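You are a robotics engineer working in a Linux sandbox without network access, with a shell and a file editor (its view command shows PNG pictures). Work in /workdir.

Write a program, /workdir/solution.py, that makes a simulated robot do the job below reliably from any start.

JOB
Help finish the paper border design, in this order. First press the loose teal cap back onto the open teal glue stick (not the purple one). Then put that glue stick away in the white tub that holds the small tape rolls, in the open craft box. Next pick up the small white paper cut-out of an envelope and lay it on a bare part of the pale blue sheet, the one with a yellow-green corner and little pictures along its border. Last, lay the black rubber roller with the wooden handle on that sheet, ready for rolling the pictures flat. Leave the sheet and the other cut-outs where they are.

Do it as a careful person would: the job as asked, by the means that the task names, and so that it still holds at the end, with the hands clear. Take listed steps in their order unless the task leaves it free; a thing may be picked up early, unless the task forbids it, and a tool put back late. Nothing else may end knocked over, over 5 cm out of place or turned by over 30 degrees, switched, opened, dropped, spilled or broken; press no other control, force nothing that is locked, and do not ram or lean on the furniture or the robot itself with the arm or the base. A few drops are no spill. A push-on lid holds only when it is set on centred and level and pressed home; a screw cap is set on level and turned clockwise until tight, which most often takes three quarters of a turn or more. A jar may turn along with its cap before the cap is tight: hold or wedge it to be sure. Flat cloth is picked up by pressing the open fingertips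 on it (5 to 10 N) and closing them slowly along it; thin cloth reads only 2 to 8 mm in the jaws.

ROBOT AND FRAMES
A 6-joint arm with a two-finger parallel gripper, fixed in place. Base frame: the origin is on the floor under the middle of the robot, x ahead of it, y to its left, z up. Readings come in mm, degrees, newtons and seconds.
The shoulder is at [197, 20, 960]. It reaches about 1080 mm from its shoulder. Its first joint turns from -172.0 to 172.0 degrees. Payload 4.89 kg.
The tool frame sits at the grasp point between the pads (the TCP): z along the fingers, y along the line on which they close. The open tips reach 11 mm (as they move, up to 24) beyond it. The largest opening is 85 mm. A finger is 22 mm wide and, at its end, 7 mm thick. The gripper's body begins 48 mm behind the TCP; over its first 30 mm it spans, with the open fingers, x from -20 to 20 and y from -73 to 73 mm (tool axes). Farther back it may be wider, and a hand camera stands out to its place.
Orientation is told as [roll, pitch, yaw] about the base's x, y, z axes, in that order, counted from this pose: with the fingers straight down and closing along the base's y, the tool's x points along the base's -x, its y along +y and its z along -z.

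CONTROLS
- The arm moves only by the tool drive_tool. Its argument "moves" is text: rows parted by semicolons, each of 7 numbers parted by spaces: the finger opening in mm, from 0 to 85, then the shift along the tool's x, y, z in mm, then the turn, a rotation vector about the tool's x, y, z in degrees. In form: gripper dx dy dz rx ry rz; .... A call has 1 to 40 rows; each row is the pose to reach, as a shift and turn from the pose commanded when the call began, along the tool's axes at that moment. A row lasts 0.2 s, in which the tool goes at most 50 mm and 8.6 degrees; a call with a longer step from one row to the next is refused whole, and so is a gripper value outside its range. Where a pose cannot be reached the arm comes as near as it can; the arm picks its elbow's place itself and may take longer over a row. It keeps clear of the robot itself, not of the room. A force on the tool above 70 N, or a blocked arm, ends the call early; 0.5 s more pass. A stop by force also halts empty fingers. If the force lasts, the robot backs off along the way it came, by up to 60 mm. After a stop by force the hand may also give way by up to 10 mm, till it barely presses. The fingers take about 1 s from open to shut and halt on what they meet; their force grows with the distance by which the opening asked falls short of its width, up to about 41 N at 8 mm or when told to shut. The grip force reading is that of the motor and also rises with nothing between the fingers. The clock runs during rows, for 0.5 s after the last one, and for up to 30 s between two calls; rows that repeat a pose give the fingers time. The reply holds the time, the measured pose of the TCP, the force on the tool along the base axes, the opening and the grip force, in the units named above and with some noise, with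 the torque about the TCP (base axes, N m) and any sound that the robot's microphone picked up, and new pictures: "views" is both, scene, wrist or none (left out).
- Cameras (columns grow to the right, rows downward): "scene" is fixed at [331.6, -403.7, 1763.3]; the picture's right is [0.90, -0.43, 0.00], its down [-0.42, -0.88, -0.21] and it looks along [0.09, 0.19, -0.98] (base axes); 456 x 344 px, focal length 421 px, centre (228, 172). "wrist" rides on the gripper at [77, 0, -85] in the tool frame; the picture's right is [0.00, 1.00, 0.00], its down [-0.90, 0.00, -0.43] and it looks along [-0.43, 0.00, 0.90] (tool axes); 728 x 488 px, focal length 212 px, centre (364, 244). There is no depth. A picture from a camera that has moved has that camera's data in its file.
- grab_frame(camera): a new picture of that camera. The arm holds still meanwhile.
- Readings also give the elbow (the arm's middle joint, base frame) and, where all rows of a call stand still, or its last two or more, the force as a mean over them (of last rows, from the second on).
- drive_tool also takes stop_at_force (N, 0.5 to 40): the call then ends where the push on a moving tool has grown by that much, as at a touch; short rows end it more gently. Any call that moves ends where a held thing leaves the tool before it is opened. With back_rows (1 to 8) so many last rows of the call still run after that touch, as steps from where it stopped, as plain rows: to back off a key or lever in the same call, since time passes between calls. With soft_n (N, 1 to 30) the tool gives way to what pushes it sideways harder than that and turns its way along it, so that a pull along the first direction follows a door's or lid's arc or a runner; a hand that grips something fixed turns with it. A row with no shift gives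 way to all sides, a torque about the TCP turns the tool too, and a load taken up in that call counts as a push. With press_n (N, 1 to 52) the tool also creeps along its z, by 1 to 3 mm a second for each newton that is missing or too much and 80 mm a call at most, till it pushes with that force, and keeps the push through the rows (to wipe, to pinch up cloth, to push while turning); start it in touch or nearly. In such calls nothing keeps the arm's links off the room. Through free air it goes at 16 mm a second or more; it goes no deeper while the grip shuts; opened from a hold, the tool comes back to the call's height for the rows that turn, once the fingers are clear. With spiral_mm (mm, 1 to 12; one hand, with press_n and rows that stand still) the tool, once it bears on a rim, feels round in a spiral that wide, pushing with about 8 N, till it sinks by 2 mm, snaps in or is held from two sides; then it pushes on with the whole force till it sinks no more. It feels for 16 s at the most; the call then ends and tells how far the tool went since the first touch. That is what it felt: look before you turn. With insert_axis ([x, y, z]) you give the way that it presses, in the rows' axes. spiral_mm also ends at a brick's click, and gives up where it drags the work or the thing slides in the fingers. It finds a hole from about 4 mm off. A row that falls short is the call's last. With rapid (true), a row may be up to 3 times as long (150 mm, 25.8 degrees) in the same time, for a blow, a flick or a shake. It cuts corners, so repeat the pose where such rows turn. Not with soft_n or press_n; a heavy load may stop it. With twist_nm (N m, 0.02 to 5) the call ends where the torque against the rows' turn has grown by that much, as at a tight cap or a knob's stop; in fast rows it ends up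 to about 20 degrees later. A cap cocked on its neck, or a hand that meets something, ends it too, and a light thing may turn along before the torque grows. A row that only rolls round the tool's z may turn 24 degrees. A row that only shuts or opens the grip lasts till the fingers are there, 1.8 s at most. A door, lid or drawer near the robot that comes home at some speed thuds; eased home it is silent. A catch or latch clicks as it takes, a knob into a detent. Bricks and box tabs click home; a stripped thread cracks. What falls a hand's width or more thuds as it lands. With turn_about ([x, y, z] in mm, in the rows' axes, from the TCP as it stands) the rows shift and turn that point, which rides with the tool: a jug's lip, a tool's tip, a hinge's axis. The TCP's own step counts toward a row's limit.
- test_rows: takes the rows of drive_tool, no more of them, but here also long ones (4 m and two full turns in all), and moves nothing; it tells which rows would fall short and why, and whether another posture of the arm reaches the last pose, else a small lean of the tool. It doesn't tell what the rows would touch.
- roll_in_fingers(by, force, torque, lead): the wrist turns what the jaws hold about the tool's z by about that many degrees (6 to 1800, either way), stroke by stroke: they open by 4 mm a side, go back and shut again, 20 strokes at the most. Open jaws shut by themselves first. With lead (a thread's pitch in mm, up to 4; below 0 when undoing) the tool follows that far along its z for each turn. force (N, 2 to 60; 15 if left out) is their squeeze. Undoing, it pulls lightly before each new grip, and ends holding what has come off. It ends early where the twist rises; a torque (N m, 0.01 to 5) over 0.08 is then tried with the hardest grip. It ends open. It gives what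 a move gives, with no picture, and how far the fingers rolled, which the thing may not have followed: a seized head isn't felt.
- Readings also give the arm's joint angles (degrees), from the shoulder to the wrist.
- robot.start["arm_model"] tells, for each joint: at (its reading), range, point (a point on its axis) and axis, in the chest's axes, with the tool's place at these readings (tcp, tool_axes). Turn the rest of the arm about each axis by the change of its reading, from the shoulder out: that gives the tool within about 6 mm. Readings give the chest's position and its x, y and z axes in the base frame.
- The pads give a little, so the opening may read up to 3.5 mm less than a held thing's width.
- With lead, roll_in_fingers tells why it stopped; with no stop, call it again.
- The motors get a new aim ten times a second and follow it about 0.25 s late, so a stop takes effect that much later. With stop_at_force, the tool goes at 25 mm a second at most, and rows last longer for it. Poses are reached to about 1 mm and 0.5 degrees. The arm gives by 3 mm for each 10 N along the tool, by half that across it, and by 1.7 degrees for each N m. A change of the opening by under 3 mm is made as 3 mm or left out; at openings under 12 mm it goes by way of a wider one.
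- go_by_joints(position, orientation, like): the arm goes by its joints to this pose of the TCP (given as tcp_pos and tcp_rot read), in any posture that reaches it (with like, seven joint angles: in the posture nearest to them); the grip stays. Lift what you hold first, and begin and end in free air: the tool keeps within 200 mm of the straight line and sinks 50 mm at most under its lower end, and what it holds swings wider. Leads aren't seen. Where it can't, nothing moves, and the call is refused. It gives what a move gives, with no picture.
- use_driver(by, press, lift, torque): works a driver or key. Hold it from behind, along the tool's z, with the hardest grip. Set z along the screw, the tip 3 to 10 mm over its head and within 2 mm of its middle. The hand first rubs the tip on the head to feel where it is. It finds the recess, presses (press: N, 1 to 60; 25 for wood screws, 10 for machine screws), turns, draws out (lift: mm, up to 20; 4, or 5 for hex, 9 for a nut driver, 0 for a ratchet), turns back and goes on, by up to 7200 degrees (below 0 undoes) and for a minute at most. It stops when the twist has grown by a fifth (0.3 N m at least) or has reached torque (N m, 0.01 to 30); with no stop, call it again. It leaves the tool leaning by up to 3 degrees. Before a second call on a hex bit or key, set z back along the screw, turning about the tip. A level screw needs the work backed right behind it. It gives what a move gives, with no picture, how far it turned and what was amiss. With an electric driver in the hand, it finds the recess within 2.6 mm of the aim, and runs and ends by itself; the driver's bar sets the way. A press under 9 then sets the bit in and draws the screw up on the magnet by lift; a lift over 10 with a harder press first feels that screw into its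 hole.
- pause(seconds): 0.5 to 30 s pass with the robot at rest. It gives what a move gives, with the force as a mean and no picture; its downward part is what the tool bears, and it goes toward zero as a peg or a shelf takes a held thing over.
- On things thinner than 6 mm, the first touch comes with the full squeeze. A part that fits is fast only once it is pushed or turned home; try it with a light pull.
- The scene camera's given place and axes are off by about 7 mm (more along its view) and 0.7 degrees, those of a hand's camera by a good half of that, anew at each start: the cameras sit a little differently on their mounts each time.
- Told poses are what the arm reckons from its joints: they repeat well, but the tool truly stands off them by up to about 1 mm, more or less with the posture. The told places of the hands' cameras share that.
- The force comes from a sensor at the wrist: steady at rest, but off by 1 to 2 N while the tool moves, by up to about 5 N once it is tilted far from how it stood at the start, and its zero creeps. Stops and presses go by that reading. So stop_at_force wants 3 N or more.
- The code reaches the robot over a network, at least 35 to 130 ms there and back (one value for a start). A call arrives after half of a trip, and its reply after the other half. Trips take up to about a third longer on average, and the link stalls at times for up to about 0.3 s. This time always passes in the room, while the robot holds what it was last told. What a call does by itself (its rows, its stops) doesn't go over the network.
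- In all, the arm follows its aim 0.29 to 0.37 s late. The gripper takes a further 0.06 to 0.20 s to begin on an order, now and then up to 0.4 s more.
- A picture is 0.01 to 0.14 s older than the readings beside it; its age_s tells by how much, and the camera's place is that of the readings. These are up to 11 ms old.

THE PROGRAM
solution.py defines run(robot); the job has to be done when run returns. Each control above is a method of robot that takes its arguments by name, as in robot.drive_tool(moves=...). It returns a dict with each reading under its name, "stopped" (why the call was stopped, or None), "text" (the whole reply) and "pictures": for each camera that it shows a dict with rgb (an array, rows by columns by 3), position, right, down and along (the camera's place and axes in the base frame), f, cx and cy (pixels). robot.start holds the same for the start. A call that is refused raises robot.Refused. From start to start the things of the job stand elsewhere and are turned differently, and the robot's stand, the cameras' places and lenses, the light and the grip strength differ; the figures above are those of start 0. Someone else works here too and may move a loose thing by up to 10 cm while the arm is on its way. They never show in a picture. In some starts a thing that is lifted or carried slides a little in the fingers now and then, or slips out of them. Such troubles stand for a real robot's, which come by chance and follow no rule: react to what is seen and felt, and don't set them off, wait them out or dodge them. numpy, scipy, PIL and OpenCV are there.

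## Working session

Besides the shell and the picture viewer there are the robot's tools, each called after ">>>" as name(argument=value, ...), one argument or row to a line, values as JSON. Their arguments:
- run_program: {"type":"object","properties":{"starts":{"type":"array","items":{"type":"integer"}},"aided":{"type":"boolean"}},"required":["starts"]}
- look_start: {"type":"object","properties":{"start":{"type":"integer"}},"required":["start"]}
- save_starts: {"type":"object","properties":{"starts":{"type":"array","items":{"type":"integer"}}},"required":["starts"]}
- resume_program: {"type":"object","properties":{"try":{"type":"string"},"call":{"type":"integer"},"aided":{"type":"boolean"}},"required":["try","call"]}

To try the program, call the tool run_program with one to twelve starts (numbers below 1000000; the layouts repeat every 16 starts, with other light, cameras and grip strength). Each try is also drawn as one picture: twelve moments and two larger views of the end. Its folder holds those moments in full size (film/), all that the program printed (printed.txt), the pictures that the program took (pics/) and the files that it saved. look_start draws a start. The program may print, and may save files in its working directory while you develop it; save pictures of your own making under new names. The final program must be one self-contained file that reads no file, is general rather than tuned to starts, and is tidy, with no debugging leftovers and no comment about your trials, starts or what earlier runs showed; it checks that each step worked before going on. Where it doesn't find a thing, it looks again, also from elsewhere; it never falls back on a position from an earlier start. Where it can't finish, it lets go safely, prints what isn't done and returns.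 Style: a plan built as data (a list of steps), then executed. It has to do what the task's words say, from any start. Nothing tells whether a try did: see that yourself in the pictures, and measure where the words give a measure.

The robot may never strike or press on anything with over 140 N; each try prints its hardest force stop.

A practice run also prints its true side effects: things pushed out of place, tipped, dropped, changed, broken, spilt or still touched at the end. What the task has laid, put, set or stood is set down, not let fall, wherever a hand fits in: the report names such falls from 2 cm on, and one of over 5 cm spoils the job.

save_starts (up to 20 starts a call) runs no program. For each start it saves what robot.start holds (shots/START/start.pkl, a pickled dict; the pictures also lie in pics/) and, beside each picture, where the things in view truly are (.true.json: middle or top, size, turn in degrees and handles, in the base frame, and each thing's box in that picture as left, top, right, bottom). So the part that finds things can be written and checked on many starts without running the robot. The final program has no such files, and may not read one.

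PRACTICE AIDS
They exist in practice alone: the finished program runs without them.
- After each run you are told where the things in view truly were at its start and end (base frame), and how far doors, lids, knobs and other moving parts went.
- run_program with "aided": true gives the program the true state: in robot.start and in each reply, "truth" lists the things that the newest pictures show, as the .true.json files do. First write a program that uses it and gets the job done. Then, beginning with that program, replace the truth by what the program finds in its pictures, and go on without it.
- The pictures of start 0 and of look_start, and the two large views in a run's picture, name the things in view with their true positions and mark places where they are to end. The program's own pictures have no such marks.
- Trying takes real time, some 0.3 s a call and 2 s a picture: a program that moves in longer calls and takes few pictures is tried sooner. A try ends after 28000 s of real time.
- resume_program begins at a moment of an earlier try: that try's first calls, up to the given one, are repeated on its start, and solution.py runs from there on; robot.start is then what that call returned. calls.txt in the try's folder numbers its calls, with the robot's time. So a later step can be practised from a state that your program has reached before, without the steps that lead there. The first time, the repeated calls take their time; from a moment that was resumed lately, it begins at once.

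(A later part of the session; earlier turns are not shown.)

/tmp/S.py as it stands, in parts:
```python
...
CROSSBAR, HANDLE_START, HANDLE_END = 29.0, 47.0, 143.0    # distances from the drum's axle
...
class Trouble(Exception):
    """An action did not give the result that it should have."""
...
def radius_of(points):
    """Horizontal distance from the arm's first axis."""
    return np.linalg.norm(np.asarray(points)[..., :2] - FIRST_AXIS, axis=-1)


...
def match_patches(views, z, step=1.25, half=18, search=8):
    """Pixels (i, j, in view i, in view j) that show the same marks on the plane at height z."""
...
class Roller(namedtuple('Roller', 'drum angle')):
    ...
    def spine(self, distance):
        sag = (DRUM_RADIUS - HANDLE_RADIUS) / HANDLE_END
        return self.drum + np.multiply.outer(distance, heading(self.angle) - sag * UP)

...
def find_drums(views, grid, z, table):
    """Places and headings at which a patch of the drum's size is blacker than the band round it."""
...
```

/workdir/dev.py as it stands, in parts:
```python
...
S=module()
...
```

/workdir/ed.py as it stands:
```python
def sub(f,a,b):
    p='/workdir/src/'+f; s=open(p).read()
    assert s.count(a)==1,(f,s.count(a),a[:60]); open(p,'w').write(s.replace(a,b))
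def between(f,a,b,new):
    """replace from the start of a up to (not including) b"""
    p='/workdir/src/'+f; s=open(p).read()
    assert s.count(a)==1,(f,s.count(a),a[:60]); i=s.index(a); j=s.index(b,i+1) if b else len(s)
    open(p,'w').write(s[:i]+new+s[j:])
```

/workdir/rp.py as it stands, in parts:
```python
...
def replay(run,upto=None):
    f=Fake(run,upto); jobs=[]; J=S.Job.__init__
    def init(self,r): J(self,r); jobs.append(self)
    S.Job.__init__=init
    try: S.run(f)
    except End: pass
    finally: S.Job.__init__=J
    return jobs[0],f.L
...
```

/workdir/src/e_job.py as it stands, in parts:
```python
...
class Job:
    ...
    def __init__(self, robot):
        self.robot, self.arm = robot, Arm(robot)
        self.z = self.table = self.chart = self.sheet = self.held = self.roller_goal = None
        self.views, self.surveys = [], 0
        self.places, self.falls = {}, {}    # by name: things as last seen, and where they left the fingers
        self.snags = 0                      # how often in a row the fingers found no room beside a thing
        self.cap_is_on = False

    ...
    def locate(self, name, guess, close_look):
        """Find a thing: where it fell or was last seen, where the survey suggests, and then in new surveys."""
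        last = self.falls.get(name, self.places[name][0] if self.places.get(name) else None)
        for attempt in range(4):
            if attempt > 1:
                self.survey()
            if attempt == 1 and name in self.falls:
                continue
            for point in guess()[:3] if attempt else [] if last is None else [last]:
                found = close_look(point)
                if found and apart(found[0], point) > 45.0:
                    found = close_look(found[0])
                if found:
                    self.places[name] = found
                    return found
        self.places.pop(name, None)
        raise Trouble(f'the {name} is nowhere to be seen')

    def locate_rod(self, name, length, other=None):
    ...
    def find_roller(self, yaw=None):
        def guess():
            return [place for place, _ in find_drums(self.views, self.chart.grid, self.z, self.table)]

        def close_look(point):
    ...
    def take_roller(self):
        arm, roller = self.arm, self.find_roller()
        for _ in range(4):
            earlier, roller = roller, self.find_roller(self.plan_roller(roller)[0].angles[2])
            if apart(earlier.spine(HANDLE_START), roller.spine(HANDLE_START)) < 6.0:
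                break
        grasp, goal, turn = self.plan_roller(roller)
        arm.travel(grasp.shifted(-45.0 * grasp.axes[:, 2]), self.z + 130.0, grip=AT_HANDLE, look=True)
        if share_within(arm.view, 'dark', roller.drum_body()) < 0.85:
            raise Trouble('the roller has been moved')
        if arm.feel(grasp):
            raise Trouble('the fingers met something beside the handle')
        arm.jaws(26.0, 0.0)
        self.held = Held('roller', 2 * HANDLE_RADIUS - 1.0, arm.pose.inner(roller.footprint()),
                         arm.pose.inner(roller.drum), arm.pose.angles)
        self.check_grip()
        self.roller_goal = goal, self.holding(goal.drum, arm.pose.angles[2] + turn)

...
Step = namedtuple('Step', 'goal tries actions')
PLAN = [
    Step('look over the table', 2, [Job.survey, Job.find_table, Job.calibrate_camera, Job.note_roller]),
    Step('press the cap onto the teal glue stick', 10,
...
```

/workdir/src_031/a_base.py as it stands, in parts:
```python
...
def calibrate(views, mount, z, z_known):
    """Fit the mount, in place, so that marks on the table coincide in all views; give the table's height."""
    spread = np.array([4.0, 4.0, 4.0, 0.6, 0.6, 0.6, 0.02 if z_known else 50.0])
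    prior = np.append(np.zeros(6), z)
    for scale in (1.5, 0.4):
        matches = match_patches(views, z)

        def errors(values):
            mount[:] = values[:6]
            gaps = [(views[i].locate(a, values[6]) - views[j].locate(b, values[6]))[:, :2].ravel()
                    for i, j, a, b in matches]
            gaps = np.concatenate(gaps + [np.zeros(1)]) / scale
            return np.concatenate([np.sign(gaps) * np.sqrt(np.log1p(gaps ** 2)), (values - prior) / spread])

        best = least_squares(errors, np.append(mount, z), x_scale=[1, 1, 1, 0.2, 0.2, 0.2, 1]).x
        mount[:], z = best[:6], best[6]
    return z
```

```bash
cd /workdir; cat > e1.py <<'E'
from ed import *
sub('e_job.py','''            return [place for place, _ in find_drums(self.views, self.chart.grid, self.z, self.table)]
''','''            where = self.views, self.chart.grid, self.z, self.table
            found = find_roller(*where)
            return [found.drum] if found else [place for place, _ in find_drums(*where) if radius_of(place) < 880.0]
''')
sub('e_job.py','''                    self.places[name] = found
                    return found
''','''                    self.places[name] = found
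                    if name in self.falls:
                        self.falls[name] = found[0]
                    return found
''')
sub('e_job.py','''roller.spine(HANDLE_START)) < 6.0:
                break
''','''roller.spine(HANDLE_START)) < 6.0:
                break
        else:
            raise Trouble('the pictures do not agree on where the roller lies')
''')
sub('e_job.py',"# by name: things as last seen, and where they left the fingers","# by name: things as last seen, and about where fallen ones lie")
E
python3 e1.py; python3 lg.py 029_start116 0 32 | cut -c1-150; cat > t_z.py <<'E'
from rp import *
import os,io,contextlib
C=S.calibrate; F=S.find_table_height
def cal(views,mount,z,known):
    r=C(views,mount,z,known); sys.stderr.write(f' cal({z:.1f}->{r:.1f} n={sum(len(m[2]) for m in S.match_patches(views,r))} {mount.round(1).tolist()})\n'); return r
S.calibrate=cal
for run in sys.argv[1:]:
    sys.stderr.write(run+'\n'); job,L=replay(run,28 if '116' in run else 14)
E
python3 t_z.py 029_start116 029_start115
```

```text
0 0s [464.7, -144.6, 1020.0] [0, 0, 0] F [0, 0, 0] o 85.3 g 0 P    
1 4s [899.2, -64.9, 1051.6] [0, -1, -3] F [0, 0, 0] o 85.3 g 0 P    look<survey
2 6s [725.2, -50.7, 1049.2] [0, 0, -3] F [0, 0, 0] o 85.3 g 0 P    look<survey
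3 9s [599.8, -283.5, 1050.8] [0, 0, -17] F [1, 0, 0] o 85.3 g 0 P    look<survey
4 12s [801.0, -395.3, 1051.7] [0, -1, -17] F [-1, 0, 0] o 85.3 g 0 P    look<survey
5 15s [576.7, -657.4, 1051.8] [0, -1, -32] F [0, 0, 0] o 85.3 g 0 P    look<survey
6 17s [503.4, -556.8, 1050.2] [0, 0, -32] F [0, 0, 0] o 85.3 g 0 P    look<survey
7 25s [691.4, -444.0, 998.9] [0, 0, -151] F [0, 0, 0] o 85.3 g 0     calibrate_camera
8 27s [704.2, -437.5, 910.2] [0, 0, -159] F [0, 0, 1] o 85.3 g 0 P    calibrate_camera
9 32s [704.1, -437.3, 910.7] [0, 0, -44] F [0, 0, 0] o 85.3 g 0 P    calibrate_camera
10 36s [704.0, -437.0, 910.6] [0, 0, 71] F [0, 0, 0] o 85.3 g 0 P    calibrate_camera
11 44s [660.4, -519.9, 822.3] [0, 0, 71] F [0, 0, 1] o 0.0 g 28     calibrate_camera
12 48s [660.3, -519.7, 774.4] [0, 0, 71] F [0, 0, 1] o 0.0 g 29   {'stop_at_force': 3.0}  feel<calibrate_camera
13 50s [660.3, -519.7, 774.4] [0, 0, 72] F [0, 1, 0] o 29.9 g 0     jaws<clear_hand<<genexpr><back_off
14 53s [661.2, -519.5, 995.3] [0, 0, 72] F [0, 0, -1] o 29.9 g 0     clear_hand<<genexpr><back_off
15 58s [512.6, -549.7, 1039.5] [0, 0, -32] F [0, 0, 0] o 84.7 g 0 P    look<survey
16 60s [590.0, -654.5, 1038.7] [0, 0, -32] F [0, 0, 0] o 84.7 g 0 P    look<survey
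17 63s [747.7, -490.8, 1039.9] [0, 0, -22] F [0, -1, 0] o 84.7 g 0 P    look<survey
18 65s [587.4, -371.5, 1039.2] [0, 0, -22] F [0, 0, 0] o 84.7 g 0 P    look<survey
19 68s [650.3, -213.5, 1039.9] [0, 0, -13] F [-1, 0, 0] o 84.7 g 0 P    look<survey
20 70s [850.3, -289.5, 1040.4] [0, -1, -12] F [0, 0, 0] o 85.3 g 0 P    look<survey
21 73s [899.2, -69.7, 1040.3] [0, -1, -3] F [0, 0, 0] o 84.7 g 0 P    look<survey
22 75s [730.0, -55.9, 1040.4] [0, 0, -3] F [0, 0, 0] o 84.7 g 0 P    look<survey
23 85s [710.0, -343.8, 998.4] [0, 0, -120] F [0, 0, 0] o 85.3 g 0     calibrate_camera
24 87s [703.7, -438.2, 900.5] [0, 0, -159] F [0, 0, 0] o 84.7 g 0 P    calibrate_camera
25 92s [704.3, -438.9, 900.4] [0, 0, -44] F [0, 0, 0] o 85.3 g 0 P    calibrate_camera
26 97s [704.1, -438.9, 900.4] [0, 0, 71] F [0, 0, 0] o 85.3 g 0 P    calibrate_camera
27 105s [661.3, -521.5, 799.5] [0, 0, 71] F [0, 0, 0] o 0.0 g 31     calibrate_camera
28 108s [661.4, -521.8, 774.4] [0, 0, 71] F [0, 0, 1] o 0.0 g 31  stopped in row 11: the force on the tool changed b {'stop_at_force': 3.0}  feel<cali
29 110s [661.3, -521.1, 884.7] [0, 0, 71] F [0, 0, 0] o 85.3 g 0     lift<calibrate_camera
30 123s [687.4, -446.6, 924.8] [0, 0, -47] F [0, -1, 0] o 85.3 g 0     look<look_about<close_look<locate<locate
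31 125s [692.4, -431.0, 925.5] [0, 0, -70] F [0, -1, 0] o 85.3 g 0 P    look<look_about<close_look<locate<locate
Trouble: the table is not where the pictures put it.
Done: look over the table.029_start116
 cal(759.2->760.3 n=227 [-3.8, -2.6, -4.8, -0.1, 0.0, -0.3])
 cal(760.3->774.5 n=572 [-1.0, -1.2, -18.2, -0.2, 0.0, -0.3])
 cal(778.7->750.2 n=359 [-2.3, -1.9, 5.6, -0.1, 0.0, -0.3])
 cal(750.2->751.7 n=800 [-1.1, -1.0, 4.3, -0.1, -0.0, -0.3])
029_start115
 cal(751.1->747.2 n=213 [-4.2, -0.4, 0.4, 0.1, -0.3, 0.2])
 cal(747.2->759.6 n=543 [-2.3, 0.5, -11.4, 0.1, -0.3, 0.1])
 cal(749.6->749.6 n=541 [-2.4, 0.5, -1.4, 0.1, -0.3, 0.1])
```

```bash
cd /workdir; cat > e1.py <<'E'
from ed import *
sub('a_base.py','''    spread = np.array([4.0, 4.0, 4.0, 0.6, 0.6, 0.6, 0.02 if z_known else 50.0])
''','''    # Pictures show only the distance from camera to table, so one of the two heights has to be taken as given.
    spread = np.array([4.0, 4.0, 4.0 if z_known else 0.1, 0.6, 0.6, 0.6, 0.02 if z_known else 50.0])
''')
sub('e_job.py',"Step('look over the table', 2,","Step('look over the table', 3,")
E
python3 e1.py; sed -i "s/28 if '116' in run else 14/14/" t_z.py; python3 t_z.py 029_start116 029_start115 029_start114 029_start113 2>&1 | cut -c1-120; python3 build.py
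```

```text
029_start116
 cal(759.2->755.3 n=227 [-4.1, -2.7, -0.0, -0.1, 0.0, -0.3])
 cal(755.3->756.3 n=583 [-1.0, -1.2, -0.0, -0.2, 0.0, -0.3])
029_start115
 cal(751.1->747.5 n=213 [-4.2, -0.4, 0.0, 0.1, -0.3, 0.2])
 cal(747.5->748.2 n=541 [-2.4, 0.5, -0.0, 0.1, -0.3, 0.1])
 cal(749.6->749.6 n=542 [-2.4, 0.5, -1.4, 0.1, -0.3, 0.1])
029_start114
 cal(753.6->752.4 n=208 [1.0, 3.7, -0.0, -0.0, 0.1, 0.9])
 cal(752.4->752.4 n=401 [1.1, 3.5, -0.0, -0.0, 0.0, 0.9])
 cal(749.4->749.4 n=401 [1.1, 3.5, 3.0, -0.0, 0.0, 0.9])
029_start113
 cal(751.4->749.8 n=214 [0.2, -2.5, 0.0, -0.0, 0.1, 0.1])
 cal(749.8->749.6 n=410 [-0.4, -2.7, 0.0, 0.0, 0.1, 0.1])
 cal(749.2->749.2 n=407 [-0.4, -2.7, 0.4, -0.0, 0.1, 0.1])
Trouble: the table is not where the pictures put it.
Done: look over the table.
Done: look over the table.
Done: look over the table.
2079 lines
```

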